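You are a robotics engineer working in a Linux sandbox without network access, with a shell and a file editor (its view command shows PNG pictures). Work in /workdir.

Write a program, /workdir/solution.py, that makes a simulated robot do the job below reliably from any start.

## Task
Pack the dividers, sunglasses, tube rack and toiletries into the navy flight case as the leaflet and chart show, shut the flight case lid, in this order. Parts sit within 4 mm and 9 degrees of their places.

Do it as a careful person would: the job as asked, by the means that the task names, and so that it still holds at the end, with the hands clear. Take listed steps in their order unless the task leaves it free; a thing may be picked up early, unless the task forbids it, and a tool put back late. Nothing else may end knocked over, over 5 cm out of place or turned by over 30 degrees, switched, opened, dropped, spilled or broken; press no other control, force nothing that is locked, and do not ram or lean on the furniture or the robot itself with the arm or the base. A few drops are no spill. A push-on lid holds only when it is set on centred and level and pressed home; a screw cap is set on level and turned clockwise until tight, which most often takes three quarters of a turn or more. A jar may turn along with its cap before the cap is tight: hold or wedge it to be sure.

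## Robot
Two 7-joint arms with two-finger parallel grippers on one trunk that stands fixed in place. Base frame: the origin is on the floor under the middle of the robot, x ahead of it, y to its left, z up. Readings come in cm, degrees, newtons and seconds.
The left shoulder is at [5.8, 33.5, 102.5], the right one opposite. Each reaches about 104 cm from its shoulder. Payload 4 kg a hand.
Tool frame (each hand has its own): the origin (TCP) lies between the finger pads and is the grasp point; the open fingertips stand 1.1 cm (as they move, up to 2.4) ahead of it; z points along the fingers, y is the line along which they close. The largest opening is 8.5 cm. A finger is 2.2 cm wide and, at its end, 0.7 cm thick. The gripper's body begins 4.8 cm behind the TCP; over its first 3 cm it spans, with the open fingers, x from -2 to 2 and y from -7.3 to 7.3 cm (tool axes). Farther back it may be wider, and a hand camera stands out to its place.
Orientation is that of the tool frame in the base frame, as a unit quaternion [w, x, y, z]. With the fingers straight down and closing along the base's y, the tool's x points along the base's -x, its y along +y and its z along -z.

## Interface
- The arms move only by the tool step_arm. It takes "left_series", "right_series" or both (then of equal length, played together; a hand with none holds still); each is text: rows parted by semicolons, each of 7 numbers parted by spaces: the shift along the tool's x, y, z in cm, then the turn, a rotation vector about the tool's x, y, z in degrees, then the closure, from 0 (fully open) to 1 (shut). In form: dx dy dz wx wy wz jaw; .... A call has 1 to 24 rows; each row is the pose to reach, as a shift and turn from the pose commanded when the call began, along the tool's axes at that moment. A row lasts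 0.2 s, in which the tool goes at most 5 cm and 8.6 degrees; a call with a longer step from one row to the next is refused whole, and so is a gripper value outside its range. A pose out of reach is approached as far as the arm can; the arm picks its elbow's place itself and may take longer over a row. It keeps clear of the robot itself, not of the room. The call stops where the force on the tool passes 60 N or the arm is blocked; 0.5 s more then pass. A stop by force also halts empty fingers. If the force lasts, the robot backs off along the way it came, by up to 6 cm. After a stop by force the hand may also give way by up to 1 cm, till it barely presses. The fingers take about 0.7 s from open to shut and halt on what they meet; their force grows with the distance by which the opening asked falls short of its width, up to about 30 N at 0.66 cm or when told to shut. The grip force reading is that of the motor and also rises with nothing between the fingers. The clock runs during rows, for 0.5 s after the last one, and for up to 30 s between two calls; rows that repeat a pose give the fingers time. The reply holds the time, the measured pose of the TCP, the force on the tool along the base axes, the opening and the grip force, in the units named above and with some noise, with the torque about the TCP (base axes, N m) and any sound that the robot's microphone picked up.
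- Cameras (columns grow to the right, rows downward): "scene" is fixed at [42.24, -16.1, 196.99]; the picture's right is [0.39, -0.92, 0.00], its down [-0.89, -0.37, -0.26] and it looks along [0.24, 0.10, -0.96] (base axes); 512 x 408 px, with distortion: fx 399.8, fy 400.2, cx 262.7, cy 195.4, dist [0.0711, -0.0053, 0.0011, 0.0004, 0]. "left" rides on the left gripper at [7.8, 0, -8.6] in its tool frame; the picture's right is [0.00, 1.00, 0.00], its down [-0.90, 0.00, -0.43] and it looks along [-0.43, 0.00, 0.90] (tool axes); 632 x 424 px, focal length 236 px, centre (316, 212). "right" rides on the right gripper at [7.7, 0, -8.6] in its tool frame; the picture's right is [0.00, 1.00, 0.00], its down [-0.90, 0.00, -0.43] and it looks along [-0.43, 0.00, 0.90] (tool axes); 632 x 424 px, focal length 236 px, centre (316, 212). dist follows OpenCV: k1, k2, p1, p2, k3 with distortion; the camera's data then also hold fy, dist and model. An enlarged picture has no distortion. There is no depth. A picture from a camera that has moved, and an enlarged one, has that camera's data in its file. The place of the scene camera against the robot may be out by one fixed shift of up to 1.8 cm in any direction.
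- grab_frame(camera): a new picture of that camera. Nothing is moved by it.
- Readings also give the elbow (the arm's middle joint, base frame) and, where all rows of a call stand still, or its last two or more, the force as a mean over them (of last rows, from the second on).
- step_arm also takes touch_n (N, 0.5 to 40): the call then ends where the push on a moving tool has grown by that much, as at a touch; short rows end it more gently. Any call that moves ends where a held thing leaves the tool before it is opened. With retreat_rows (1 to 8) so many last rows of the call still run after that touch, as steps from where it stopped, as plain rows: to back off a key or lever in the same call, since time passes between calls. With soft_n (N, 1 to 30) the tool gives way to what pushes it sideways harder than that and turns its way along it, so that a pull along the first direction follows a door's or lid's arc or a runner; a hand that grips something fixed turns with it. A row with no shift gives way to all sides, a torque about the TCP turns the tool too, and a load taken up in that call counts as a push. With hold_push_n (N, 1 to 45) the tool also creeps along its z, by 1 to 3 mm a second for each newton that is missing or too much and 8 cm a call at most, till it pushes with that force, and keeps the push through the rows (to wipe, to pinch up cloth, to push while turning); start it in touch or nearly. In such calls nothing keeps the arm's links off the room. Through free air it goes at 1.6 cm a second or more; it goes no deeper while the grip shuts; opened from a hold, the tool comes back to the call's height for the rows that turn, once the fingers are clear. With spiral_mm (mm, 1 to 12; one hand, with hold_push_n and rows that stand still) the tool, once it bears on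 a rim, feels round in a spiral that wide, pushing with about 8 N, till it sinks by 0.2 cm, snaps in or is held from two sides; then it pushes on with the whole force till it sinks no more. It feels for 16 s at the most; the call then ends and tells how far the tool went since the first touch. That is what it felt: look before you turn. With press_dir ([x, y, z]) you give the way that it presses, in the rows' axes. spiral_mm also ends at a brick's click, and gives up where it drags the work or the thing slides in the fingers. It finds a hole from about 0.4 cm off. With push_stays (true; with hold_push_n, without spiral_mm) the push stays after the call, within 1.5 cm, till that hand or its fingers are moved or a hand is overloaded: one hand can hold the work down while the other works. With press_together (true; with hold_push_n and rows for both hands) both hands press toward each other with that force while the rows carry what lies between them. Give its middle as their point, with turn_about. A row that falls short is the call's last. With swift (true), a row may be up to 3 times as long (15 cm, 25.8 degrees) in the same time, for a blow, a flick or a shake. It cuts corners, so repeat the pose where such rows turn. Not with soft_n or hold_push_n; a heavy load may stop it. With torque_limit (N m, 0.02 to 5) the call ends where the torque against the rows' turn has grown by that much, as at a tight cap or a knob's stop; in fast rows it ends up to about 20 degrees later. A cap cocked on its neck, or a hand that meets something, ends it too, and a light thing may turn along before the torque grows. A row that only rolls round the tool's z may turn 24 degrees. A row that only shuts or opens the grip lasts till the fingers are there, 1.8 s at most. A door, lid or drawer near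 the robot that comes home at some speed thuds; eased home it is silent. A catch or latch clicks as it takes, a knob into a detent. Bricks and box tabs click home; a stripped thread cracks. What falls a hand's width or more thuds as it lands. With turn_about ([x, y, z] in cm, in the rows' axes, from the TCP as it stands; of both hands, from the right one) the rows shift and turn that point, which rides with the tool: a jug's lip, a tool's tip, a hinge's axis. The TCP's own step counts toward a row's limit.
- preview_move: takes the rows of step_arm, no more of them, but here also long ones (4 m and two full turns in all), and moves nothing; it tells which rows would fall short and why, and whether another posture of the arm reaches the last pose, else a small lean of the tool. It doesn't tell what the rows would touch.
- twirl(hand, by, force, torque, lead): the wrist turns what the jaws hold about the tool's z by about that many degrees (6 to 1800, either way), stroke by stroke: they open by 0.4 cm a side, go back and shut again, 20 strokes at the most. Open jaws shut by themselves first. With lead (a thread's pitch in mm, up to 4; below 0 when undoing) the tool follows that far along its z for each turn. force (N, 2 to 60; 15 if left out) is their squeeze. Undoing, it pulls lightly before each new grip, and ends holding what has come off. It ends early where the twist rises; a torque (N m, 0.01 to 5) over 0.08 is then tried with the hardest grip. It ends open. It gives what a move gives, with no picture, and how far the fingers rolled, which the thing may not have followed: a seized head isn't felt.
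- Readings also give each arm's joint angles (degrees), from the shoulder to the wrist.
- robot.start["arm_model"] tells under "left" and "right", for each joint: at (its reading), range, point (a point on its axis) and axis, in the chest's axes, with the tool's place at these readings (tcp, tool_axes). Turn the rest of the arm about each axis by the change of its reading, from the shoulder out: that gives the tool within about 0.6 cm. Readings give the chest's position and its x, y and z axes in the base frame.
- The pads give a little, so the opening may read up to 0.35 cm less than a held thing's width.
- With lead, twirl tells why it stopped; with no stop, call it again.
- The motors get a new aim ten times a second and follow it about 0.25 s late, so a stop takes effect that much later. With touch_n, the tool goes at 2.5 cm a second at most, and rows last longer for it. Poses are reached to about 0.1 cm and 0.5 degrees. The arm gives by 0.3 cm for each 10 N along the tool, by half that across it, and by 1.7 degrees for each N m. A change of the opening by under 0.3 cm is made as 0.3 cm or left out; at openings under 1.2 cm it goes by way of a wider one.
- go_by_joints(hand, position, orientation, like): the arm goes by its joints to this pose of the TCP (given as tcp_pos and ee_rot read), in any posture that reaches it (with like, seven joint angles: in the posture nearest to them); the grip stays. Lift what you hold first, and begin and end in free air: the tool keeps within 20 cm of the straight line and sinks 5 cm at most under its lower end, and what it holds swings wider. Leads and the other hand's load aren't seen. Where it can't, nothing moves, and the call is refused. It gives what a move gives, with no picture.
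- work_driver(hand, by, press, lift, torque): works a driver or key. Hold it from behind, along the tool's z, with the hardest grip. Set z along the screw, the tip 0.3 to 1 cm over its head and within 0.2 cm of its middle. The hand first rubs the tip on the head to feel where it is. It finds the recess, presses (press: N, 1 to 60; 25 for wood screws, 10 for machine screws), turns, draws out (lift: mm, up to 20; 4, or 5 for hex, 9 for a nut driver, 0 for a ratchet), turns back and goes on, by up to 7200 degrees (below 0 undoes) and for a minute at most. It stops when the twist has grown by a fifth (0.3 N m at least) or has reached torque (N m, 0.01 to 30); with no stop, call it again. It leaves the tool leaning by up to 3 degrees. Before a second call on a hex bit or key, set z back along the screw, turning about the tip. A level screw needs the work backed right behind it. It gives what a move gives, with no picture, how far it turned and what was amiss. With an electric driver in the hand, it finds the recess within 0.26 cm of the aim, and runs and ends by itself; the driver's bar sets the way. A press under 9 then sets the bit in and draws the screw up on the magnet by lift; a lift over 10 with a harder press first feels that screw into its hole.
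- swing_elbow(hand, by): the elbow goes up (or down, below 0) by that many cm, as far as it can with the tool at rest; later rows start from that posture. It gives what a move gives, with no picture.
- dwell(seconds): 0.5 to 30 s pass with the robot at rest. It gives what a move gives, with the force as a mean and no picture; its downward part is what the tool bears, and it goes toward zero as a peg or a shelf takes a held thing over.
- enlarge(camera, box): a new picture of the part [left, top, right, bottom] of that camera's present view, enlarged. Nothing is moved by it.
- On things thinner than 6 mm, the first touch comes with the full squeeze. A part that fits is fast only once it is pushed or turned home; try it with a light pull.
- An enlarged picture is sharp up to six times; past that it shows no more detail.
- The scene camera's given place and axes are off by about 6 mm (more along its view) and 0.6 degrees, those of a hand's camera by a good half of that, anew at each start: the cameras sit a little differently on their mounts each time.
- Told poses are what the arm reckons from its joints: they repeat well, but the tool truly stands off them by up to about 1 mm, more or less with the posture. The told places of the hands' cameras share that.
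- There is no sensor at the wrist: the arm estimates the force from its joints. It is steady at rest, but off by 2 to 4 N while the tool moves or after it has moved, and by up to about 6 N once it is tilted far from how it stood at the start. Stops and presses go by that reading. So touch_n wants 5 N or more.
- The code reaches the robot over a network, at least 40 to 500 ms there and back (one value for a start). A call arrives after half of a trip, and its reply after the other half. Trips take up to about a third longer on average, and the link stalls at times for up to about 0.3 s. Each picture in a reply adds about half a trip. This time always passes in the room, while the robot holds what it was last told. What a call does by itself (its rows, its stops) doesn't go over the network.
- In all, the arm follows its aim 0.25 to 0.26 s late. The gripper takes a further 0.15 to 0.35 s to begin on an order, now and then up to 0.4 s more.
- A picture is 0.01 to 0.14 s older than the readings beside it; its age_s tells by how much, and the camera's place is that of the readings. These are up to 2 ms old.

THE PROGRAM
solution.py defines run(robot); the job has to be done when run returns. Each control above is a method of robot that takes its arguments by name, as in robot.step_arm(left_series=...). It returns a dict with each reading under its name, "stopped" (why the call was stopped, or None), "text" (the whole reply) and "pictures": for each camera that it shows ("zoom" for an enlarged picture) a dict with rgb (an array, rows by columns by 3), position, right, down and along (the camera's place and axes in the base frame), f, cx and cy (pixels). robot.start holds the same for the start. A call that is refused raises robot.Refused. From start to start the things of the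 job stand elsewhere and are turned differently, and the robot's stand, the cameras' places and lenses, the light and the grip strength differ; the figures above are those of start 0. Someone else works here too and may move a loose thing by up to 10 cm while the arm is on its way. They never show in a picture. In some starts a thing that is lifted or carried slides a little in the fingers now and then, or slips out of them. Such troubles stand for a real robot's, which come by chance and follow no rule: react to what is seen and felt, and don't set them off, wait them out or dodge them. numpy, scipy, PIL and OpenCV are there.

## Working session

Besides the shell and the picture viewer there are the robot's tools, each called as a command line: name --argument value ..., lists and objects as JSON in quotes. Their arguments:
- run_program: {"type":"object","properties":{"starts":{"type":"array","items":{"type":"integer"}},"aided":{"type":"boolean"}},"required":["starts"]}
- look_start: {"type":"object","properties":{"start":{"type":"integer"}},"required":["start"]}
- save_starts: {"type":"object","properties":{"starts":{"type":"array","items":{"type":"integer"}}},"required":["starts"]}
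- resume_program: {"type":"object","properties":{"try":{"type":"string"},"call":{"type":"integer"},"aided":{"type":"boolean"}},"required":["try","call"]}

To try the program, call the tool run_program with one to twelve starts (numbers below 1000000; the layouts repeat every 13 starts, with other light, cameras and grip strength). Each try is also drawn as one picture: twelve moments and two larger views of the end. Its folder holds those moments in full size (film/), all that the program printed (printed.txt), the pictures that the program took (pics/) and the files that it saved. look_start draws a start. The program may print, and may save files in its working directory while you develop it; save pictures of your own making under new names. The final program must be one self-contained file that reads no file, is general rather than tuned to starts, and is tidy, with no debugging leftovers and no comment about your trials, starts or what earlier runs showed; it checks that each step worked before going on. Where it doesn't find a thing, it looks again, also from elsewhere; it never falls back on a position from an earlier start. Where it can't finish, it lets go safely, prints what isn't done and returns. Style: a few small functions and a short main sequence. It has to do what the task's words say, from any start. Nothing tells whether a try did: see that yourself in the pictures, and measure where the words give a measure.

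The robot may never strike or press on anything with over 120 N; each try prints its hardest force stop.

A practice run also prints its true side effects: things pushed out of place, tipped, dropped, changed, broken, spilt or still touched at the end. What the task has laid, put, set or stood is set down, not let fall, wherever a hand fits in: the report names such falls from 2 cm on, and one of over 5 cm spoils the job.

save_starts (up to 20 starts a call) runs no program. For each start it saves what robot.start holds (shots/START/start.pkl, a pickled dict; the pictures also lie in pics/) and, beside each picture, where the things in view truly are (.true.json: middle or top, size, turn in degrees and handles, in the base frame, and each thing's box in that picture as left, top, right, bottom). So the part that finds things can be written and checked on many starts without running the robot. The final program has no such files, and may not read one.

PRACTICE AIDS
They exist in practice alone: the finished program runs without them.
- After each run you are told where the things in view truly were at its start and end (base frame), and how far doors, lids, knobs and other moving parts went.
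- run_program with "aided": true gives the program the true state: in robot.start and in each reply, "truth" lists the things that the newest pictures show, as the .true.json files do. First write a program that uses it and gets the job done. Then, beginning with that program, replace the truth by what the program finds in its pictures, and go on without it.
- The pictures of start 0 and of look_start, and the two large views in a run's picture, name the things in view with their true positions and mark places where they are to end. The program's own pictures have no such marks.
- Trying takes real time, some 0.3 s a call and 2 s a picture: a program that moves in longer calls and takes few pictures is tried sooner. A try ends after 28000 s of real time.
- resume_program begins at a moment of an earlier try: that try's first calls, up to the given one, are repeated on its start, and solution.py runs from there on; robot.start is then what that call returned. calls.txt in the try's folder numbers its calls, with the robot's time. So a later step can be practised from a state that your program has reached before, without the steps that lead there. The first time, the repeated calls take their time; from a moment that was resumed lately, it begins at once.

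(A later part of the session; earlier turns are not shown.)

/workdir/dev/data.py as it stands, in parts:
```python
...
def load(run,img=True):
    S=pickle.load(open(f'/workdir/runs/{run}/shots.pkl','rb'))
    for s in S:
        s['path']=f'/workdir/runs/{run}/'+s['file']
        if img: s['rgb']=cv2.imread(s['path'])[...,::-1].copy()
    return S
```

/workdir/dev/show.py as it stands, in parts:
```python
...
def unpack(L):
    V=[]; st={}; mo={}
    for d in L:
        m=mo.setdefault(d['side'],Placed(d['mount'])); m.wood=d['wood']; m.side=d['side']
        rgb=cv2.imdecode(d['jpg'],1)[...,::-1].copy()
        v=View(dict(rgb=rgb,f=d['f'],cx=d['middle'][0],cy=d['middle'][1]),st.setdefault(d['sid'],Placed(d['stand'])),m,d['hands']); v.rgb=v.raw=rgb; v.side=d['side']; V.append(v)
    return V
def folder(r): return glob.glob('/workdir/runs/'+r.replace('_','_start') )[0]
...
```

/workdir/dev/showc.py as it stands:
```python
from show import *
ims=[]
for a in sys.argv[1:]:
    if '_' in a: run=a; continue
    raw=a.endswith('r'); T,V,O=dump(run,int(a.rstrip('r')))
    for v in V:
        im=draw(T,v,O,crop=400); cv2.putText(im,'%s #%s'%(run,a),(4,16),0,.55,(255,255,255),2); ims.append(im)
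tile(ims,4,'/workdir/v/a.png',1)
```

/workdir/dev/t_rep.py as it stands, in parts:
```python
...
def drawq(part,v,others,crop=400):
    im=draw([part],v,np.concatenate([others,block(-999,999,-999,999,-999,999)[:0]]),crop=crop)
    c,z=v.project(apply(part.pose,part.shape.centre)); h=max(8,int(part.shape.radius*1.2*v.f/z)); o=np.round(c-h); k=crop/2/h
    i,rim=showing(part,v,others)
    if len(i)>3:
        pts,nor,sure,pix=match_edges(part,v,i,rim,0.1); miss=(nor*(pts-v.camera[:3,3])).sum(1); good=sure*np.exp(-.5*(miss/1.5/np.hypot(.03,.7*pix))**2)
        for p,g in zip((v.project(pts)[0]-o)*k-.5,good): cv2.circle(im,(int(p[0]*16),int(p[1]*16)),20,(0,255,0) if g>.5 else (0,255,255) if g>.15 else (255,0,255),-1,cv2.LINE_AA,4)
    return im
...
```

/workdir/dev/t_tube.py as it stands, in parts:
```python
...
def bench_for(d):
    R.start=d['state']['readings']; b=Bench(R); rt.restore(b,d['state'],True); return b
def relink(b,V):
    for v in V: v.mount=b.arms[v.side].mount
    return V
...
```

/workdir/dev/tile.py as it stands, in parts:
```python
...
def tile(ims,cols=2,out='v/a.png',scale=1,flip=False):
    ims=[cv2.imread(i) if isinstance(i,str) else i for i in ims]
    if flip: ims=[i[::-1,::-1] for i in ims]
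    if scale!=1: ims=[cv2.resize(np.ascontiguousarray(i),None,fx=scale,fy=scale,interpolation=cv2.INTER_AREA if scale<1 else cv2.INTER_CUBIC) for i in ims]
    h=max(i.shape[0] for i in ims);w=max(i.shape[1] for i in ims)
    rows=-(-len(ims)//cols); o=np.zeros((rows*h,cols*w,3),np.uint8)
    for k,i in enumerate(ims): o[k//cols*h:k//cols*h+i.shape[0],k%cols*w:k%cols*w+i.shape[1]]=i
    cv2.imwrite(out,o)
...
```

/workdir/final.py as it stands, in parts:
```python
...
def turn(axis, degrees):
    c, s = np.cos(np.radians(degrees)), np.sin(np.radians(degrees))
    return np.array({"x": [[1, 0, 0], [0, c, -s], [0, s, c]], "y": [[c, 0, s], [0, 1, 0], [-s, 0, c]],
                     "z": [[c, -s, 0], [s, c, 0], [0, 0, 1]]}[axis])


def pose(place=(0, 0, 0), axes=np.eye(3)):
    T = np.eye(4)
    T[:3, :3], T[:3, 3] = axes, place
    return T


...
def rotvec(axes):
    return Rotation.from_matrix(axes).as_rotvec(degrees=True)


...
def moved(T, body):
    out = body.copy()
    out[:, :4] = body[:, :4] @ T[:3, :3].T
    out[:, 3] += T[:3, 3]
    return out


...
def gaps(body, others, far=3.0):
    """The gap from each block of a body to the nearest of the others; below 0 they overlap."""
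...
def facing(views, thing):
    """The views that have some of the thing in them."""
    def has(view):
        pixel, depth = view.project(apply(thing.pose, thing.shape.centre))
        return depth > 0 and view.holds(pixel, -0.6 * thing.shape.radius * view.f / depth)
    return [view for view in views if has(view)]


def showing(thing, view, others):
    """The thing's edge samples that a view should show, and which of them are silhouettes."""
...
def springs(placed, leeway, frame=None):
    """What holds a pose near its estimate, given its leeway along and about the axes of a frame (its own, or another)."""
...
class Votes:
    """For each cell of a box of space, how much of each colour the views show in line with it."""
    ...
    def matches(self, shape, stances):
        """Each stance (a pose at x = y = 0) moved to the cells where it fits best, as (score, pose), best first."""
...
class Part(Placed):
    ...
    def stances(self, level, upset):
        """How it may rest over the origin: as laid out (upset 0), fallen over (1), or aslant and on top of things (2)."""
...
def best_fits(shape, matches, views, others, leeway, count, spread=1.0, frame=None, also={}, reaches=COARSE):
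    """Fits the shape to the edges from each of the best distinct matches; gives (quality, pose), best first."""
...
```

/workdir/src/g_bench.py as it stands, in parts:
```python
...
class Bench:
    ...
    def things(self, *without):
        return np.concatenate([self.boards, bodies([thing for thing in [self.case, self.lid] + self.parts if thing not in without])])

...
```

run_program --starts '[28,29,30,31]'

```text
start 28: the program ran to its end; ended at 1962 s after 1125 calls; force stops 0; side effects: none; picture: runs/019_start28/film.png
truly, at the start (base frame, cm): tan divider middle [60.5, 41.4, 76.1], turned -90.0 degrees; tan divider middle [65.7, 41.4, 76.1], turned -90.0 degrees; tan divider middle [55.8, 44.1, 75.5], turned -94.0 degrees; folded white sunglasses middle [71.6, 45.4, 77.1], turned -95.0 degrees; folded green sunglasses middle [76.1, 41.4, 77.1], turned -90.0 degrees; folded yellow sunglasses middle [90.1, 38.9, 76.9], turned 132.0 degrees; cream tube rack middle [78.0, -7.2, 76.0], turned -90.0 degrees; sun cream tube middle [74.6, -25.3, 78.4], turned -78.0 degrees; night cream tube middle [71.3, -35.6, 78.1], turned 1.0 degrees; foot cream tube middle [91.3, -10.3, 78.4], turned 43.0 degrees; face wash tube middle [66.1, -20.1, 78.1], turned 16.0 degrees; hand gel bottle middle [85.3, -25.0, 77.7], turned 52.0 degrees; perfume roller middle [64.6, -4.4, 77.6], turned -162.0 degrees; lip balm stick middle [58.2, -3.0, 77.2], turned -30.0 degrees; eye drop bottle middle [59.0, 20.6, 77.0], turned 159.0 degrees; mint tin middle [58.7, -9.6, 75.3], turned -33.0 degrees
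truly, at the end (base frame, cm): tan divider middle [79.2, 20.3, 76.0], turned -90.0 degrees; tan divider middle [75.6, 20.4, 76.0], turned -90.0 degrees; tan divider middle [72.0, 20.4, 76.0], turned 90.0 degrees; folded white sunglasses middle [81.2, 20.2, 77.0], turned -90.0 degrees; folded green sunglasses middle [77.6, 20.2, 77.0], turned -90.0 degrees; folded yellow sunglasses middle [74.0, 20.4, 77.0], turned -90.0 degrees; cream tube rack middle [73.0, 7.1, 76.5], turned -90.0 degrees; sun cream tube middle [79.7, 9.8, 78.8], turned -93.0 degrees; night cream tube middle [79.6, 4.3, 78.5], turned 88.0 degrees; face wash tube middle [75.3, 4.2, 78.5], turned 90.0 degrees; hand gel bottle middle [70.8, 10.0, 78.2], turned 66.0 degrees; perfume roller middle [70.8, 4.3, 78.1], turned -174.0 degrees; lip balm stick middle [66.4, 9.8, 77.7], turned -98.0 degrees; eye drop bottle middle [66.4, 4.4, 77.5], turned -138.0 degrees; mint tin middle [67.0, 25.5, 75.8], turned -163.0 degrees; earplug pot middle [66.9, 20.4, 76.0], turned 80.0 degrees
Looking again: the tube rack cannot be set down in its place. Looking again: the fingers missed the earplug pot. All is packed and the lid is shut. caught 1 real 1240 cpu 113

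start 29: the program ran to its end; ended at 2342 s after 1290 calls; force stops 0; side effects: none; picture: runs/019_start29/film.png
truly, at the start (base frame, cm): tan divider middle [49.1, 22.8, 75.5], turned -90.0 degrees; tan divider middle [59.8, 29.7, 76.1], turned -92.0 degrees; tan divider middle [65.0, 29.5, 76.1], turned -92.0 degrees; folded white sunglasses middle [75.4, 29.1, 77.1], turned -92.0 degrees; folded green sunglasses middle [70.2, 29.3, 77.1], turned -92.0 degrees; folded yellow sunglasses middle [85.2, 26.4, 75.7], turned -86.0 degrees; cream tube rack middle [94.6, -3.2, 76.0], turned 51.0 degrees; sun cream tube middle [59.6, -30.0, 78.4], turned 112.0 degrees; night cream tube middle [58.4, -38.8, 78.1], turned 80.0 degrees; foot cream tube middle [78.6, -36.8, 78.4], turned -23.0 degrees; face wash tube middle [52.2, -35.2, 78.1], turned -19.0 degrees; hand gel bottle middle [63.1, -35.9, 77.7], turned -175.0 degrees; perfume roller middle [65.7, -29.8, 77.6], turned 74.0 degrees; lip balm stick middle [78.6, -28.9, 77.2], turned -60.0 degrees; eye drop bottle middle [53.9, -26.2, 77.0], turned 72.0 degrees; mint tin middle [75.3, -17.9, 75.3], turned -32.0 degrees
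truly, at the end (base frame, cm): tan divider middle [70.6, 5.2, 76.0], turned 90.0 degrees; tan divider middle [74.2, 5.2, 76.0], turned -90.0 degrees; tan divider middle [67.0, 5.2, 76.0], turned -90.0 degrees; folded white sunglasses middle [76.2, 5.1, 77.0], turned -90.0 degrees; folded green sunglasses middle [72.6, 5.2, 77.0], turned -89.0 degrees; folded yellow sunglasses middle [68.9, 5.1, 77.0], turned -90.0 degrees; cream tube rack middle [94.6, -3.2, 76.0], turned 51.0 degrees; sun cream tube middle [59.6, -30.0, 78.4], turned 112.0 degrees; night cream tube middle [58.4, -38.8, 78.1], turned 80.0 degrees; foot cream tube middle [78.6, -36.8, 78.4], turned -23.0 degrees; face wash tube middle [52.2, -35.2, 78.1], turned -19.0 degrees; hand gel bottle middle [63.1, -35.9, 77.7], turned -175.0 degrees; perfume roller middle [65.7, -29.8, 77.6], turned 74.0 degrees; lip balm stick middle [78.6, -28.9, 77.2], turned -60.0 degrees; eye drop bottle middle [53.9, -26.2, 77.0], turned 72.0 degrees; mint tin middle [75.3, -17.9, 75.3], turned -32.0 degrees
Looking again: the tube rack is not to be seen. Looking again: the tube rack is not to be seen. Looking again: the tube rack is not to be seen. Looking again: the tube rack is not to be seen. Looking again: the tube rack is not to be seen. Looking again: the tube rack is not to be seen. Looking again: the tube rack is not to be seen. Looking again: the tube rack is not to be seen. Looking again: the tube rack is not to be seen. Looking again: the tube rack is not to be seen. Looking again: the tube rack is not to be seen. Looking again: the tube rack is not to be seen. Not done: packing the tube rack, packing the sun cream, packing the night cream, packing the foot cream, packing the face wash, packing the hand gel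, packing the perfume, packing the lip balm, packing the eye drops, packing the plug, packing the earplug pot, packing the mint tin, shutting the lid. caught 1 real 1742 cpu 512

start 30: the program ran to its end; ended at 2073 s after 1039 calls; force stops 0; side effects: none; picture: runs/019_start30/film.png
truly, at the start (base frame, cm): tan divider middle [50.9, 26.8, 75.9], turned -103.0 degrees; tan divider middle [91.0, 37.1, 75.5], turned 99.0 degrees; tan divider middle [65.2, 34.7, 76.1], turned -87.0 degrees; folded white sunglasses middle [75.6, 35.2, 77.1], turned -87.0 degrees; folded green sunglasses middle [70.4, 34.9, 77.1], turned -87.0 degrees; folded yellow sunglasses middle [87.4, 31.0, 75.0], turned -80.0 degrees; cream tube rack middle [73.6, -11.0, 76.0], turned -84.0 degrees; sun cream tube middle [49.8, -32.7, 78.4], turned 61.0 degrees; night cream tube middle [74.2, -21.4, 78.1], turned -9.0 degrees; foot cream tube middle [55.2, -8.0, 78.4], turned -91.0 degrees; face wash tube middle [70.5, -33.9, 78.1], turned 1.0 degrees; hand gel bottle middle [52.9, 4.9, 77.7], turned -69.0 degrees; perfume roller middle [56.8, -15.6, 77.6], turned 90.0 degrees; lip balm stick middle [63.2, -42.0, 77.2], turned -1.0 degrees; eye drop bottle middle [78.4, -29.6, 77.0], turned 123.0 degrees; mint tin middle [56.8, -32.0, 75.3], turned -101.0 degrees
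truly, at the end (base frame, cm): tan divider middle [67.0, 15.2, 76.0], turned 90.0 degrees; tan divider middle [74.2, 15.2, 76.0], turned 90.0 degrees; tan divider middle [70.6, 15.2, 76.0], turned 90.0 degrees; folded white sunglasses middle [76.0, 15.3, 77.0], turned -90.0 degrees; folded green sunglasses middle [72.4, 15.2, 77.0], turned -90.0 degrees; folded yellow sunglasses middle [68.9, 14.9, 77.0], turned -88.0 degrees; cream tube rack middle [68.1, 1.9, 76.5], turned -90.0 degrees; sun cream tube middle [74.8, 4.7, 78.8], turned 90.0 degrees; foot cream tube middle [70.4, 4.7, 78.8], turned -91.0 degrees; face wash tube middle [70.4, -0.9, 78.5], turned 90.0 degrees; hand gel bottle middle [66.0, 4.7, 78.2], turned -118.0 degrees; perfume roller middle [66.0, -0.9, 78.1], turned -39.0 degrees; lip balm stick middle [61.5, 4.7, 77.7], turned -172.0 degrees; eye drop bottle middle [61.5, -1.0, 77.5], turned -75.0 degrees; mint tin middle [62.0, 20.3, 75.8], turned 55.0 degrees; earplug pot middle [61.9, 15.1, 76.0], turned 160.0 degrees
Looking again: the fingers missed the yellow sunglasses. Looking again: no hand gets at the yellow sunglasses. All is packed and the lid is shut. caught 0 real 1331 cpu 161

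start 31: the program ran to its end; ended at 1397 s after 922 calls; force stops 0; side effects: none; picture: runs/019_start31/film.png
truly, at the start (base frame, cm): tan divider middle [56.6, 30.6, 76.1], turned -88.0 degrees; tan divider middle [64.2, 29.9, 76.1], turned -90.0 degrees; tan divider middle [49.8, 40.2, 75.5], turned -99.0 degrees; folded white sunglasses middle [77.3, 31.2, 77.1], turned -88.0 degrees; folded green sunglasses middle [70.0, 45.9, 76.5], turned -22.0 degrees; folded yellow sunglasses middle [84.0, 35.3, 77.1], turned 89.0 degrees; cream tube rack middle [73.0, -17.2, 76.0], turned -90.0 degrees; sun cream tube middle [56.2, -14.4, 78.4], turned 12.0 degrees; night cream tube middle [68.5, -39.3, 78.1], turned 100.0 degrees; foot cream tube middle [77.5, -25.5, 78.4], turned -14.0 degrees; face wash tube middle [63.6, -32.6, 78.1], turned -46.0 degrees; hand gel bottle middle [76.5, -30.8, 77.7], turned -149.0 degrees; perfume roller middle [90.0, -17.2, 77.6], turned -55.0 degrees; lip balm stick middle [76.2, -39.9, 77.2], turned -82.0 degrees; eye drop bottle middle [86.3, -28.9, 77.0], turned 6.0 degrees; mint tin middle [59.8, -25.2, 75.3], turned -179.0 degrees
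truly, at the end (base frame, cm): tan divider middle [74.2, 10.3, 76.0], turned -90.0 degrees; tan divider middle [70.5, 10.1, 76.0], turned 90.0 degrees; tan divider middle [66.9, 10.2, 76.0], turned 90.0 degrees; folded white sunglasses middle [76.1, 10.3, 77.0], turned -90.0 degrees; folded green sunglasses middle [72.6, 10.2, 77.0], turned -90.0 degrees; folded yellow sunglasses middle [68.7, 10.1, 77.0], turned -89.0 degrees; cream tube rack middle [68.1, -3.2, 76.5], turned 90.0 degrees; sun cream tube middle [74.7, -0.4, 78.8], turned 90.0 degrees; night cream tube middle [74.7, -6.0, 78.5], turned -88.0 degrees; face wash tube middle [70.3, -6.0, 78.5], turned -90.0 degrees; hand gel bottle middle [65.8, -0.3, 78.2], turned 14.0 degrees; lip balm stick middle [61.4, -0.3, 77.7], turned 102.0 degrees; mint tin middle [61.9, 15.3, 75.8], turned -47.0 degrees; earplug pot middle [61.9, 10.2, 76.0], turned -78.0 degrees; travel adapter middle [61.9, 5.0, 76.3], turned -90.0 degrees; flight case lid middle [67.9, 5.0, 83.1], turned to -0.0 degrees (shut 0.0, open 100.0)
truly, parts that move: flight case lid turns from 0 (shut) to 100 (open) degrees: -0 at the start, -0 to -0 on the way, -0 at the end
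Looking again: no hand gets at the yellow sunglasses. All is packed and the lid is shut. caught 2 real 1005 cpu 149
```

```bash
cd /workdir/runs; cut -c1-170 019_start29/log.txt | head -110
```

```text
refine 0.64 [68.1   0.08 73.82]
lid 0.48 99.29 #2@151
  found yellow sunglasses 0 0.62 [85.39 26.55 75.47] [ 0.02 -0.87 -0.5 ]
refine 0.64 [68.08  0.07 73.84]
missing ['tube rack']
divider left at [59.9  29.76 76.01] grip [-0.43  0.    3.49] 1.1 0.0 t15 h-90 r-92 cost 0.43 3.4
  confirm 0.71 [0.06 0.26] #3@190
  gripped 1.08 of 1.1 27.4 [-1.6  0.4  1.8]
  measure [0.7] hold [ 0.08 -0.   -0.05 -0.61 -0.15 -0.16] #4@199
  put t16 h-87 r-90 ease -0.0 gap 0.67 reach 70.54
  measure [0.81 0.76] hold [ 0.01  0.1   0.01 -1.68  0.1  -0.5 ] #5@207
  measure [0.7  0.76] hold [ 0.01 -0.03  0.    0.25  0.17  0.23] #6@209
  down [-0.03 -0.    0.11] [-0.9  0.2  2.3]
  measure [0.75 0.76] hold [-0.02 -0.04 -0.06  0.92  0.13  0.24] #7@217
  confirm 0.77 [0.06 1.47] #8@222
  is off by [0.08 0.43]
divider left at [49.19 22.85 75.44] grip [0.   0.   3.55] 1.1 0.0 t0 h52 r-90 cost 0.37 4.6
  confirm 0.59 [0.15 0.96] #9@231
  gripped 1.08 of 1.1 27.8 [ 1.3 -1.7  0.8]
  measure [0.61] hold [ 0.1  -0.05 -0.07  0.82  0.19  0.12] #10@241
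  put t0 h-12 r90 ease 0.0 gap 0.87 reach 70.25
  measure [0.72 0.76] hold [-0.08 -0.03 -0.07  0.58 -0.43 -0.17] #11@255
  measure [0.67 0.76] hold [-0.01  0.01  0.   -0.07  0.11 -0.  ] #12@257
  down [-0.03 -0.01  0.24] [ 0.2 -1.4  4.8]
  measure [0.75 0.78] hold [ 0.05  0.02  0.03 -0.64  0.09  0.11] #13@265
  confirm 0.79 [0.04 0.92] #14@270
  is off by [0.06 0.16]
divider left at [65.09 29.55 76.01] grip [0.   0.   3.55] 1.1 0.0 t0 h-11 r87 cost 0.81 2.1
  confirm 0.7 [0.05 0.31] #15@277
  gripped 1.08 of 1.1 27.5 [-0.3 -2.4  1.4]
  measure [0.73] hold [ 0.01 -0.06  0.01  1.18  0.15 -0.11] #16@286
  put t1 h-6 r89 ease 0.0 gap 0.47 reach 66.76
  measure [0.65 0.73] hold [-0.09 -0.04 -0.09  0.72 -0.13 -0.01] #17@292
  measure [0.68 0.74] hold [ 0.05  0.04  0.08 -0.87  0.15  0.02] #18@294
  down [0.   0.01 0.16] [ 0.2 -0.9  4.5]
  measure [0.74 0.75] hold [-0.05  0.03  0.01 -0.75  0.    0.17] #19@302
  confirm 0.72 [0.08 0.95] #20@307
  is off by [0.07 0.11]
white sunglasses left at [75.42 29.13 77.04] grip [ 0.   -0.34  5.3 ] 2.05 1.5 t13 h-1 r-92 cost 0.47 3.5
  confirm 0.7 [0.15 0.18] #21@328
  gripped 2.28 of 2.05 28.0 [ 0.  -1.1  1.1]
  measure [0.69] hold [ 0.06 -0.11  0.05  0.11  0.32  0.21] #22@337
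  put t11 h1 r-89 ease 1.2 gap 0.57 reach 69.67
  measure [0.68 0.74] hold [-0.02  0.02  0.04 -0.13 -0.27  0.  ] #23@343
  measure [0.7  0.75] hold [ 0.01  0.   -0.02 -0.05  0.09  0.  ] #24@345
  down [ 0.02  0.01 -0.04] [ 0.3 -1.1  1. ]
  measure [0.66 0.75] hold [-0.03 -0.02  0.02  0.26 -0.23 -0.03] #25@352
  confirm 0.7 [1.14 5.  ] #26@358
  is off by [0.07 5.51]
green sunglasses left at [70.27 29.35 77.  ] grip [-0.42 -0.02  5.27] 2.05 0.0 t16 h-86 r-93 cost 0.11 4.3
  confirm 0.69 [0.06 0.23] #27@369
  gripped 2.08 of 2.05 27.3 [-0.2 -0.5  3.2]
  measure [0.67] hold [ 0.03  0.04 -0.   -1.02 -0.36 -0.48] #28@378
  put t16 h-86 r-90 ease 0.4 gap -0.06 reach 68.77
  measure [0.66 0.75] hold [-0.02  0.03 -0.01 -0.52 -0.46 -0.18] #29@384
  measure [0.66 0.79] hold [ 0.   -0.    0.06  0.07  0.25  0.1 ] #30@386
  down [0.02 0.01 0.08] [-1.1 -0.5  1.3]
  measure [0.62 0.79] hold [ 0.02 -0.05 -0.02  0.82  0.07  0.24] #31@393
  confirm 0.7 [0.55 0.89] #32@399
  is off by [0.23 1.64]
yellow sunglasses left at [85.31 26.53 75.54] grip [ 3.03 -0.75 -0.55] 0.6 1.0 t61 h26 r111 cost 2.63 1.6
  confirm 0.52 [0.22 0.39] #33@436
  gripped 0.6 of 0.6 26.7 [-0.5  0.3  0.4]
  measure [0.62] hold [ 0.07 -0.01  0.08  0.26 -0.15  0.04] #34@445
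  hand over [ 0.42 -0.02  5.27] 2.05 t69 h-89 r90 t74 h90 r-90
  measure [0.72] hold [ 0.02 -0.04 -0.07 -0.66 -0.23 -0.41] #35@475
  measure [0.66] hold [ 0.05  0.   -0.17  0.39 -0.56  0.4 ] #36@491
  gripped 2.08 of 2.05 28.1 [-0.1 -0.5  3. ]
  measure [0.61] hold [-0.05 -0.05  0.29  0.07 -0.08  0.11] #37@517
  put t16 h89 r90 ease -0.0 gap -0.13 reach 69.64
  measure [0.66 0.72] hold [ 0.09 -0.04 -0.33  0.66 -0.32  0.01] #38@528
  measure [0.67 0.72] hold [-0.02 -0.01 -0.01  0.03 -0.04  0.1 ] #39@530
   stop stopped in row 24 (right hand): the force on the tool changed by as much as was asked; the commanded pose now 
   stop stopped in row 7 (right hand): the force on the tool changed by as much as was asked; the commanded pose now l
  down [ 0.08 -0.05  0.72] [1.1 0.  3.1]
  CAUGHT [ 0.08 -0.05  0.52  0.05 -0.09  0.03]
  measure [0.68] hold [-0.03  0.01  0.11 -0.13  0.33 -0.19] #40@544
  put t16 h87 r90 ease 0.4 gap -0.04 reach 69.26
  measure [0.67 0.72] hold [ 0.04 -0.   -0.05 -0.01 -0.39  0.01] #41@548
  measure [0.67 0.72] hold [ 0.01 -0.02 -0.02  0.27  0.12  0.08] #42@550
  down [-0.03 -0.04  0.12] [0.  0.  4.7]
  measure [0.66 0.72] hold [-0.06 -0.15 -0.06  1.72 -0.65  0.57] #43@561
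  confirm 0.72 [0.6  2.01] #44@567
  is off by [0.09 0.33]
Looking again: the tube rack is not to be seen.
refine 0.63 [68.11  0.06 73.85]
lid 0.51 99.56 #46@710
  review divider 0.44 236.95 [0.07 2.18]
  review divider 0.53 244.78 [0.06 0.55]
  review divider 0.7 389.02 [0.06 0.63]
  review white sunglasses 0.63 1023.44 [0.23 0.62]
  review green sunglasses 0.64 1078.48 [0.24 1.11]
  review yellow sunglasses 0.66 1060.7 [0.11 0.25]
  review tube rack 0.08 1067.21 
missing ['tube rack']
Looking again: the tube rack is not to be seen.
refine 0.66 [68.09  0.05 73.81]
lid 0.44 100.54 #48@871
  review divider 0.46 257.5 [0.03 0.51]
  review divider 0.52 246.61 [0.08 1.09]
  review divider 0.69 330.67 [0.06 0.4 ]
  review white sunglasses 0.62 1020.48 [0.23 0.91]
  review green sunglasses 0.63 1129.07 [0.2  0.86]
  review yellow sunglasses 0.67 951.38 [0.12 0.19]
  review tube rack 0.1 1095.8 
missing ['tube rack']
Looking again: the tube rack is not to be seen.
refine 0.64 [68.11  0.08 73.82]
lid 0.46 99.89 #50@1036
  review divider 0.46 245.11 [0.08 0.64]
```

```bash
cd /workdir/dev; export OMP_NUM_THREADS=1 OPENBLAS_NUM_THREADS=1; cat t_tube.py | head -30; cat > t_x.py <<'E'
from t_tube import *
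from t_rep import drawq
d=pickle.load(open(folder('019_29')+'/d001.pkl','rb')); S=pickle.load(open(folder('019_29')+'/d003.pkl','rb'))
b=bench_for(S); V=relink(b,unpack(d['views'])); p=b.parts[6]
T=pose([94.6,-3.2,73.85],turn('z',51+90)); p.pose=T
print(fit([p],V,springs(p,LOOSE),COARSE,b.things(p))[p],p.pose[:3,3],p.pose[:3,2])
vs=sorted(facing(V,p),key=lambda v:-len(showing(p,v,b.things(p))[0]))[:8]
ims=[drawq(p,v,b.things(p),450) for v in vs]; tile(ims,4,'/workdir/v/a.png',1)
p.pose=None; print(b.boards[:,3],b.boards[:,4])
votes = Votes(V, (44, -62, b.level + 0.2), (104, 58, b.level + 9.5), 0.4, b.things())
m=votes.matches(p.shape,p.stances(b.level,0)); print([(round(float(s),2),T[:3,3].round(1).tolist(),round(rotvec(T[:3,:3])[2])) for s,T in m[:12]])
for q,T in best_fits(p.shape,m,V,b.things(),LOOSE,16): print(round(q,2),T[:3,3],rotvec(T[:3,:3]),gaps(moved(T,p.shape.body),b.things()).min())
E
python t_x.py
```

```text
"""re-measures tubes in dumps; prints hold against square"""
from show import *
import rt,sys
from h_work import *
class R:
    start={}
def bench_for(d):
    R.start=d['state']['readings']; b=Bench(R); rt.restore(b,d['state'],True); return b
def relink(b,V):
    for v in V: v.mount=b.arms[v.side].mount
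    return V
def dumps(run,tag,kind=None):
    for f in sorted(glob.glob(folder(run)+'/d*.pkl')):
        d=pickle.load(open(f,'rb'))
        if d['tag']==tag and (kind is None or next(p for p in PLIST if p.name==d['things'][0][0]).kind in kind): yield int(f[-7:-4]),d
PLIST=packing_list()
if __name__=='__main__':
  import h_work
  h_work.note=lambda *a:0
  out=[]
  for run in sys.argv[1:]:
    for n,d in dumps(run,'measure',['tube']):
        b=bench_for(d); V=relink(b,unpack(d['views'])); arm=next(a for a in b.arms.values() if a.load); part=arm.load
        if arm.width>2: continue
        b.look=lambda p:V
        old=inv(arm.tool)@part.pose
        def desc(H):
            x=H[:3,0]*np.sign(H[:3,0]@np.cross([0,1,0],H[:3,2]))
            top=apply(H,[0,0,part.shape.corners[:,2].max()-1.6])
            return np.r_[np.degrees(np.arcsin(x[1])),np.degrees(np.arcsin(H[1,2])),top,np.degrees(np.arctan2(H[0,2],-H[2,2])),H[:3,3]]
(np.float64(0.744463743791879), np.float64(244.48369236830283)) [94.68 -3.03 73.93] [-0.01  0.    1.  ]
[[117.51 -37.84  84.6 ]
 [108.36  40.98  84.6 ]] [[12.5  19.62 17.5 ]
 [12.5  23.03 17.5 ]]
[(0.16, [98.0, -4.0, 74.5], 103), (0.16, [101.2, -4.4, 74.5], 38), (0.16, [100.4, -4.8, 74.5], 46), (0.16, [99.2, -4.0, 74.5], 61), (0.16, [100.0, -4.4, 74.5], 49), (0.16, [100.0, -4.0, 74.5], 53), (0.16, [99.6, -4.0, 74.5], 57), (0.16, [98.4, -4.0, 73.9], 103), (0.16, [101.6, -4.4, 74.5], 34), (0.16, [98.4, -3.6, 73.9], 99), (0.16, [98.0, -4.0, 74.5], 106), (0.16, [100.4, -3.2, 73.9], 53)]
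0.4 [94.77 -2.89 75.05] [ 11.13  -1.06 138.29] -0.001641344368144504
0.36 [97.99 -5.84 74.  ] [  1.01  -0.68 140.91] 2.098037936910135
0.3 [100.55  -2.65  73.86] [-0.97  0.84 49.65] 3.0
0.27 [99.93 -3.34 73.85] [-3.93  3.94 46.95] 3.0
0.21 [96.96 -6.51 74.24] [-4.79  7.67 44.62] 2.368732108349881
```

View /workdir/v/a.png

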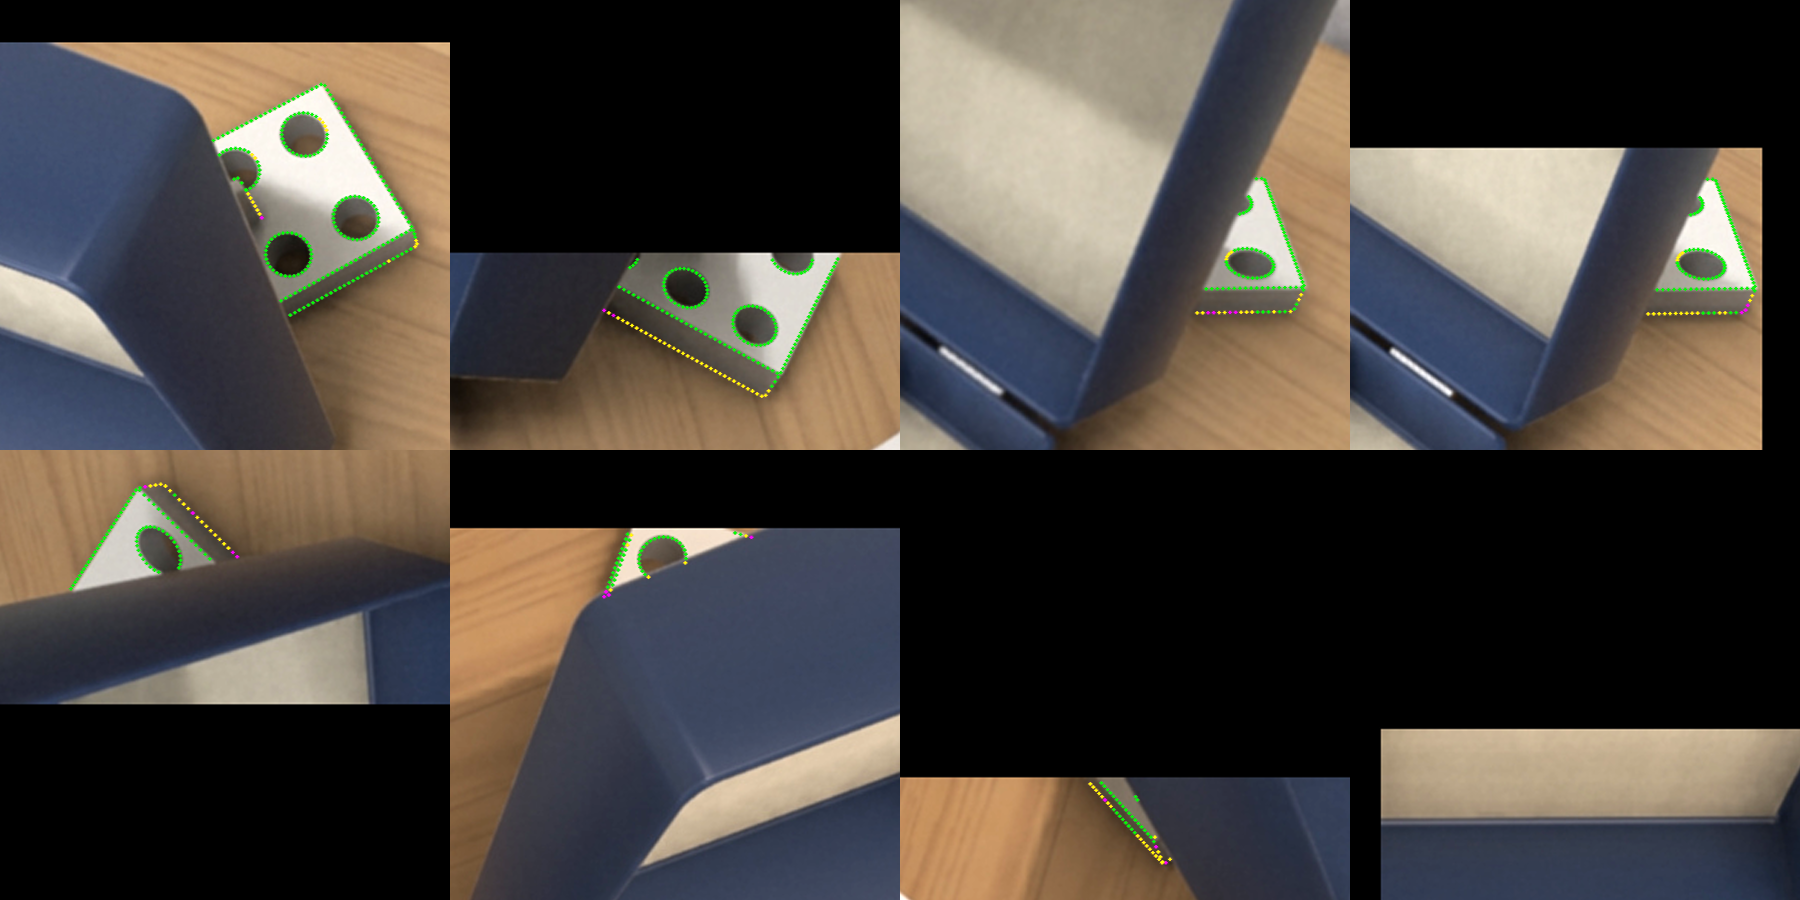

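```bash
cd /workdir/runs; grep -v "^   stop" 019_start28/log.txt | cut -c1-150 | awk '/^tube rack/,/^sun cream/' ; echo ....; grep -v "^   stop" 019_start28/log.txt | cut -c1-150 | awk '/^plug/,/XXX/'
```

```text
tube rack right at [78.09 -7.09 75.82] grip [-0.43  0.    4.49] 0.72 0.0 t16 h0 r0 cost 0.49 4.2
  confirm 0.91 [0.08 0.24] #44@580
  gripped 0.8 of 0.72 30.1 [ 1.5 -1.3  5.5]
  measure [0.87] hold [-0.02 -0.05  0.04 -0.04 -0.25 -0.09] #45@590
  put t16 h0 r0 ease -0.0 gap 1.87 reach 70.74
  measure [0.79 0.7 ] hold [ 0.01 -0.01 -0.    0.08  0.05 -0.04] #46@597
  measure [0.83 0.73] hold [ 0.   -0.   -0.02  0.02 -0.1   0.  ] #47@599
  down [0.06 0.11 1.87] [-0.1  0.2  3.3]
  CAUGHT [ 0.06  0.11  1.67 -0.19 -0.48 -0.15]
  measure [0.83] hold [ 0.42  0.    0.07  0.02 10.79  0.03] #48@612
Looking again: the tube rack cannot be set down in its place.
refine 0.62 [73.14 15.09 73.74]
lid 0.5 99.55 #50@787
  review divider 0.53 153.69 [0.09 0.42]
  review divider 0.5 214.45 [0.14 3.5 ]
  review divider 0.82 354.39 [0.07 0.16]
  review white sunglasses 0.57 757.86 [0.22 1.51]
  review green sunglasses 0.62 822.86 [0.24 0.43]
  review yellow sunglasses 0.64 844.72 [0.26 0.82]
  review tube rack 0.49 889.32 
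  found tube rack 1 0.78 [ 87.13 -37.89  75.75] [ 0. -0.  1.]
missing []
tube rack right at [ 87.13 -37.89  75.75] grip [-0.65  0.    4.4 ] 0.72 0.0 t25 h0 r0 cost 0.93 4.2
  confirm 0.87 [0.07 0.27] #51@809
  gripped 0.8 of 0.72 29.6 [ 0.  -1.1  2.2]
  measure [0.86] hold [-0.05 -0.06  0.01 -0.01 -0.01 -0.12] #52@819
  put t25 h0 r0 ease -0.0 gap 1.74 reach 66.82
  measure [0.81 0.68] hold [ 0.01 -0.   -0.03  0.08 -0.02 -0.07] #53@830
  measure [0.83 0.71] hold [-0.   -0.   -0.02  0.07 -0.05  0.08] #54@833
  down [ 0.02 -0.02  0.2 ] [ 1.3 -0.2  4.3]
  measure [0.87 0.71] hold [-0.01  0.01  0.03 -0.12 -0.12 -0.04] #55@841
  confirm 0.86 [0.14 0.19] #56@847
  is off by [0.11 0.19]
sun cream right at [ 74.76 -25.12  78.11] grip [0.   0.85 6.31] 2.9 1.0 t34 h12 r-167 cost 0.48 6.4
....
plug right at [ 77.29 -15.54  75.55] grip [0.   0.38 4.21] 4.0 0.0 t16 h96 r-81 cost 0.87 7.5
  confirm 0.77 [0.11 0.29] #105@1271
  gripped 3.99 of 4.0 29.7 [1.3 1.3 3.1]
  measure [0.68] hold [-0.09 -0.05  0.02 -0.47  0.28  0.02] #106@1281
  put t16 h-46 r135 stage [73.31 -5.19 77.94] gap 1.2 reach 70.4
  measure [0.73] hold [ 0.   -0.01  0.04  0.31  0.59 -0.03] #107@1299
  measure [0.71] hold [ 0.01  0.01  0.01 -0.3   0.39  0.06] #108@1301
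  down [-0.    0.04  0.11] [-0.6  0.2  4.1]
  confirm 0.79 [0.12 0.71] #109@1310
plug left at [73.61 -5.59 75.34] grip [0.   0.38 4.71] 4.0 0.3 t15 h-45 r-45 cost 0.1 6.3
  confirm 0.73 [0.46 0.77] #110@1333
  gripped 3.99 of 4.0 29.7 [ 0.1  3.4 -0.2]
  measure [0.64] hold [ 0.12 -0.03 -0.08  0.77  1.    1.17] #111@1343
  put t15 h-92 r-88 ease 0.6 gap 0.12 reach 62.58
  measure [0.62 0.69] hold [-0.04  0.1   0.01 -0.81 -0.26 -0.6 ] #112@1353
  measure [0.59 0.61] hold [ 0.01 -0.   -0.03  0.22 -0.21 -0.44] #113@1355
  down [ 0.   -0.01  0.18] [-1.6  1.9  5.4]
  measure [0.61 0.6 ] hold [-0.02  0.02  0.04 -0.35  0.2  -0.12] #114@1360
  confirm 0.6 [0.79 0.91] #115@1365
  is off by [0.08 0.83]
earplug pot left at [58.22 10.9  75.34] grip [0.   0.   3.75] 3.2 0.0 t1 h-74 r-1 cost 0.0 5.5
  confirm 0.7 [0.05 1.12] #116@1377
  gripped 0.0 of 3.2 21.6 [0.  2.1 1.2]
Looking again: the fingers missed the earplug pot.
refine 0.58 [73.12 15.08 73.76]
lid 0.55 99.4 #118@1540
  review divider 0.5 149.86 [0.11 2.52]
  review divider 0.55 232.98 [0.13 2.42]
  review divider 0.79 335.57 [0.08 0.45]
  review white sunglasses 0.58 814.29 [0.21 0.73]
  review green sunglasses 0.62 882.26 [0.26 0.72]
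  review yellow sunglasses 0.64 853.18 [0.26 0.66]
  review tube rack 0.7 263.04 [0.12 0.26]
  review sun cream 0.51 329.41 [0.05 2.59]
  review night cream 0.54 289.14 [0.06 1.88]
  review foot cream 0.53 323.04 [0.08 2.16]
  review face wash 0.53 318.53 [0.07 1.3 ]
  review hand gel 0.54 275.49 [0.05 1.87]
  review perfume 0.58 394.56 [0.09 1.24]
  review lip balm 0.48 233.49 [0.04 1.75]
  review eye drops 0.57 221.7 [0.09 1.02]
  review plug 0.6 197.49 [0.08 0.61]
  review earplug pot 0.01 182.77 
  found earplug pot 1 0.7 [57.8   3.   75.23] [-0.01  0.   -1.  ]
missing []
earplug pot left at [57.8   3.   75.23] grip [-0.    0.   -0.75] 3.2 2.0 t0 h-86 r-117 cost 0.0 5.5
  confirm 0.82 [0.13 1.25] #119@1564
  gripped 3.19 of 3.2 29.4 [-0.2  1.6  2.2]
  measure [0.61] hold [-0.04  0.06  0.09 -0.57 -0.82 -0.05] #120@1574
  hand over [-0.42  0.72  3.99] 3.2 t60 h-60 r-150 t88 h103 r-169
   refused [ -7.6  41.9 -37.9 101.8 -74.3  31.  -70.5] [ -16.95   36.42  -43.23  113.87 -107.84   19.64 -118.45]
  measure [0.55] hold [ 0.05  0.02 -0.12  0.78  0.41  0.02] #121@1599
  measure [0.56] hold [ 0.12  0.05 -0.11 -0.45  0.21 -0.06] #122@1608
  gripped 3.15 of 3.2 29.6 [5.7 0.6 1.5]
  measure [0.51] hold [-0.05 -0.08  0.15  0.44  0.33  0.19] #123@1641
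  put t35 h0 r-179 ease -0.0 gap 0.39 reach 67.75
   holder 0.66 118.7 [ 0.17 -0.13  0.04 -0.03] 
  measure [0.59 0.67] hold [ 0.03  0.01 -0.04 -0.17  0.98  0.09] #124@1655
  measure [0.38 0.58] hold [ 0.06 -0.01 -0.06  0.06  0.52  0.02] #125@1657
  down [0.05 0.01 0.24] [-0.3 -1.1  5.8]
  measure [0.52 0.46] hold [ 0.    0.01 -0.   -0.05  0.03  0.02] #126@1662
  confirm 0.61 [0.09 0.79] #127@1668
  is off by [0.08 0.78]
mint tin left at [58.85 -9.51 75.08] grip [0.   0.   3.26] 4.0 0.0 t0 h-18 r-2 cost 0.1 6.3
  confirm 0.52 [0.08 0.77] #128@1704
  gripped 3.97 of 4.0 29.8 [0.5 1.3 2.3]
  measure [0.36] hold [-0.06  0.07  0.01 -0.24 -0.84 -0.06] #129@1714
  put t0 h-114 r-131 ease 0.0 gap -0.25 reach 61.98
   holder 0.61 96.28 [-0.14  0.21 -0.02 -0.58] 
  measure [0.22 0.6 ] hold [ 0.02  0.   -0.02  0.22  0.29 -0.04] #130@1729
  measure [0.25 0.57] hold [ 0.01  0.    0.    0.13  0.17 -0.08] #131@1732
  down [ 0.03 -0.04  0.33] [ 0.  -1.3  4.1]
  measure [0.21 0.53] hold [-0.11  0.02 -0.03 -0.28 -1.83 -0.03] #132@1740
  confirm 0.5 [0.25 1.86] #133@1746
  is off by [0.06 0.57]
refine 0.54 [73.17 15.24 73.74]
lid 0.6 99.47 #135@1896
  review divider 0.51 136.49 [0.24 0.79]
  review divider 0.47 190.9 [0.12 0.84]
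  review divider 0.77 374.58 [0.08 0.47]
  review white sunglasses 0.56 759.32 [0.22 2.47]
  review green sunglasses 0.59 785.69 [0.24 0.48]
  review yellow sunglasses 0.59 826.43 [0.25 1.58]
  review tube rack 0.68 278.64 [0.09 0.32]
  review sun cream 0.52 285.02 [0.07 3.14]
  review night cream 0.58 240.99 [0.07 1.91]
  review foot cream 0.59 341.65 [0.1  2.08]
  review face wash 0.54 326.01 [0.03 1.04]
  review hand gel 0.57 281.45 [0.16 1.32]
  review perfume 0.57 404.47 [0.05 1.43]
  review lip balm 0.48 309.38 [0.04 1.85]
  review eye drops 0.56 297.14 [0.08 0.9 ]
  review plug 0.61 193.24 [0.09 1.29]
  review earplug pot 0.72 86.11 [0.15 0.34]
  review mint tin 0.48 203.62 [0.12 2.15]
missing []
lid to 0 left 38 1.12
  gripped 4.41 of 4.3 30.0 [-0.2  2.6  1.6]
  lid end [ 0.16 -0.03  0.56  0.11 -0.39  0.23] [1.5 6.3 0.7]
lid 0.46 -0.04 #136@1960
All is packed and the lid is shut.
```

```bash
cd /workdir/runs; for s in 30 31; do echo == $s; grep -v "^   stop\|review" 019_start$s/log.txt | cut -c1-140 | awk '/^green sun|^yellow sun/,/^tube rack/' | head -70 ; done
```

```text
== 30
green sunglasses left at [70.44 34.97 77.08] grip [ 0.   -0.02  5.33] 2.05 0.0 t1 h0 r-87 cost 0.0 4.3
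  confirm 0.65 [0.03 0.21] #27@458
  gripped 2.07 of 2.05 38.4 [0.1 2.7 1. ]
  measure [0.64] hold [ 0.06  0.03  0.1  -0.6   0.42 -0.02] #28@469
  put t0 h33 r-90 ease -0.0 gap -0.07 reach 68.89
  measure [0.64 0.77] hold [-0.05 -0.   -0.02  0.15 -0.77 -0.15] #29@476
  measure [0.62 0.78] hold [ 0.01  0.02  0.05 -0.27  0.06  0.03] #30@479
  down [-0.01 -0.    0.18] [-0.6  1.2  3.2]
  measure [0.63 0.76] hold [ 0.06  0.1  -0.07 -1.23  0.35  0.05] #31@488
  confirm 0.67 [0.15 2.34] #32@495
  is off by [0.1  0.85]
yellow sunglasses left at [87.42 31.06 75.05] grip [-4.02 -1.49  2.22] 5.0 2.71 t35 h-54 r123 cost 3.46 8.5
  confirm 0.59 [0.05 0.41] #33@526
Looking again: the fingers missed the yellow sunglasses.
refine 0.61 [68.07 10.01 73.92]
lid 0.56 99.31 #35@714
missing []
yellow sunglasses left at [87.48 31.03 75.02] grip [ 2.76 -1.49  2.22] 5.0 2.71 t35 h-55 r-55 cost 3.48 8.5
  confirm 0.69 [0.04 1.48] #36@737
  gripped 5.57 of 5.0 38.2 [-4.7  0.3  2.2]
  measure [0.64] hold [-0.03  0.09  0.06  1.95 -1.75 -0.67] #37@749
  hand over [ 4.08 -0.02  5.05] 2.05 t54 h-133 r177 t65 h51 r148
  measure [0.73] hold [-0.01 -0.04  0.05 -0.27  1.82  0.52] #38@774
  measure [0.62] hold [ 0.04  0.03 -0.06 -0.64 -0.43 -0.58] #39@787
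  gripped 2.07 of 2.05 38.7 [-3.5 -1.4 -1.3]
  measure [0.4] hold [ 0.1   0.01 -0.04 -0.45  0.93 -0.08] #40@810
  put t35 h89 r-90 ease 0.4 gap -0.19 reach 67.72
  measure [0.55 0.71] hold [-0.33 -0.01  0.23 -0.05 -1.27 -0.02] #41@831
  measure [0.57 0.71] hold [ 0.    0.   -0.01 -0.08  0.04  0.12] #42@833
  down [-0.02  0.03  0.03] [ 0.  -2.2  0.3]
  measure [0.54 0.69] hold [ 0.11 -0.04 -0.18  0.42  0.14 -0.04] #43@842
  confirm 0.68 [0.66 1.9 ] #44@848
  is off by [0.37 1.88]
Looking again: no hand gets at the yellow sunglasses.
refine 0.64 [68.05 10.02 73.91]
lid 0.52 100.01 #46@1052
missing []
  is off by [0.32 1.62]
tube rack right at [ 73.6  -10.92  75.96] grip [-0.22  0.    4.53] 0.72 0.0 t8 h6 r6 cost 0.19 4.2
== 31
green sunglasses left at [70.09 45.81 76.41] grip [ 0.   -0.02  5.33] 2.05 0.0 t1 h70 r-21 cost 0.0 4.3
  confirm 0.62 [0.15 1.3 ] #27@365
  gripped 2.09 of 2.05 20.2 [ 1.5  1.9 -0.4]
  measure [0.64] hold [-0.02  0.07 -0.05 -0.63  0.06 -0.12] #28@374
  put t0 h3 r-90 ease -0.0 gap -0.14 reach 70.34
  measure [0.65 0.75] hold [ 0.    0.02 -0.09 -0.33 -0.14  0.  ] #29@381
  measure [0.66 0.75] hold [-0.    0.    0.04  0.09  0.01  0.06] #30@382
  down [ 0.04 -0.01  0.47] [1.1 1.  6.3]
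  measure [0.62 0.76] hold [ 0.05 -0.08 -0.06  0.92  0.11  0.31] #31@389
  confirm 0.67 [0.43 1.09] #32@394
  is off by [0.25 2.04]
yellow sunglasses left at [84.   35.27 77.02] grip [-0.42  0.28  5.24] 2.05 1.5 t20 h52 r-88 cost 0.45 5.5
  confirm 0.69 [0.12 0.14] #33@403
  gripped 2.23 of 2.05 20.6 [0.3 2.2 0.9]
  measure [0.65] hold [-0.   -0.03  0.06  1.43  0.63  0.17] #34@412
  put t19 h-121 r93 ease 0.4 gap -0.26 reach 70.02
  measure [0.67 0.72] hold [ 0.02 -0.06 -0.06  0.79  0.13  0.08] #35@426
  measure [0.58 0.72] hold [-0.03  0.08 -0.15 -0.87 -0.3   0.04] #36@428
  down [-0.11 -0.06  0.05] [-1.9  2.9  1.4]
  measure [0.5  0.78] hold [ 0.04 -0.79  0.18 10.07  0.14 -3.05] #37@435
  CAUGHT [ 0.03 -0.09 -0.06  0.03 10.96  0.34]
   search 0.48 0.68 [ 0.01  0.68 -0.06 -8.8   0.19  2.98]
  measure [0.68] hold [ 0.01  0.68 -0.06 -8.82  0.17  2.99] #38@439
  put t19 h-118 r93 ease 0.4 gap -0.3 reach 69.41
  measure [0.66 0.73] hold [-0.01  0.    0.02  0.01 -0.12 -0.02] #39@442
  measure [0.64 0.74] hold [ 0.    0.01  0.02 -0.32 -0.07 -0.1 ] #40@444
  down [-0.02 -0.    0.24] [0.  2.8 1.7]
  measure [0.49 0.78] hold [-0.02 -0.71  0.03  9.39 -0.19 -2.92] #41@451
  CAUGHT [ 0.16 -0.03  0.29 -0.05  9.81  0.23]
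  measure [0.46] hold [ 0.1  -0.02 -0.07  0.49  0.73  0.13] #42@455
  put t17 h-87 r90 ease 0.4 gap -0.22 reach 64.24
   search 0.46 0.64 [-0.06  0.69 -0.   -9.2  -0.37  2.83]
  measure [0.65 0.75] hold [-0.08  0.73  0.02 -9.67 -0.42  2.94] #43@459
  put t19 h-118 r93 ease 1.2 gap -0.22 reach 69.6
  measure [0.67 0.72] hold [-0.02 -0.03  0.01  0.52 -0.28 -0.1 ] #44@464
  measure [0.64 0.74] hold [-0.    0.    0.08 -0.29 -0.   -0.06] #45@465
  down [ 0.02 -0.02  0.01] [ 2.1  2.5 -1.3]
  measure [0.58 0.78] hold [ 0.02  0.01 -0.11 -0.12  0.02 -0.02] #46@476
  confirm 0.59 [1.35 8.22] #47@480
  is off by [0.32 8.19]
Looking again: no hand gets at the yellow sunglasses.
refine 0.62 [68.05  4.92 73.84]
lid 0.55 99.39 #49@647
missing []
  is off by [0.12 0.91]
tube rack right at [ 73.02 -17.24  75.88] grip [0.   0.   4.55] 0.72 0.0 t0 h-48 r179 cost 0.02 4.2
```

```bash
cd /workdir/runs; grep -A6 "#33@" 019_start30/log.txt | cut -c1-200; cd ../dev; export OMP_NUM_THREADS=1 OPENBLAS_NUM_THREADS=1; python showc.py 019_28 119 123 127 116; for s in 28 30 31; do grep -c . ../runs/019_start$s/log.txt; grep "is off by" ../runs/019_start$s/log.txt | awk '{printf "%s %s; ", $4,$5}'; echo; done
```

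```text
  confirm 0.59 [0.05 0.41] #33@526
   stop stopped in row 18 (left hand): the force on the tool changed by as much as was asked; the commanded pose now l
   stop stopped in row 7 (left hand): the force on the tool changed by as much as was asked; the commanded pose now li
Looking again: the fingers missed the yellow sunglasses.
refine 0.61 [68.07 10.01 73.92]
lid 0.56 99.31 #35@714
  review divider 0.47 243.49 [0.04 1.28]
315
[0.05 0.89]; [0.05 1.01]; [0.09 0.31]; [0.19 0.51]; [0.26 0.9; [0.22 1.67]; [0.11 0.19]; [0.06 2.97]; [0.09 1.76]; [0.15 1.49]; [0.07 0.76]; [0.09 0.64]; [0.07 0.79]; [0.06 0.78]; [0.26 2.29]; [0.08 0.83]; [0.08 0.78]; [0.06 0.57]; 
265
[0.06 1.02]; [0.07 0.47]; [0.05 0.18]; [0.2 0.47]; [0.1 0.85]; [0.37 1.88]; [0.32 1.62]; [0.12 0.25]; [0.05 0.75]; [0.07 3.3; [0.08 1.18]; [0.04 0.89]; [0.08 0.52]; [0.1 0.25]; [0.03 0.22]; [0.15 0.35]; [0.1 0.41]; [0.08 0.85]; [0.09 1.21]; 
265
[0.09 0.68]; [0.09 0.24]; [0.11 0.42]; [0.24 0.56]; [0.25 2.04]; [0.32 8.19]; [0.12 0.91]; [0.08 0.19]; [0.09 0.98]; [0.09 2.28]; [0.13 0.57]; [0.02 0.89]; [0.04 1.59]; [0.11 0.6; [0.03 0.5; [0.27 1.46]; [0.1 0.32]; [0.07 0.43]; [0.11 0.57]; 
```

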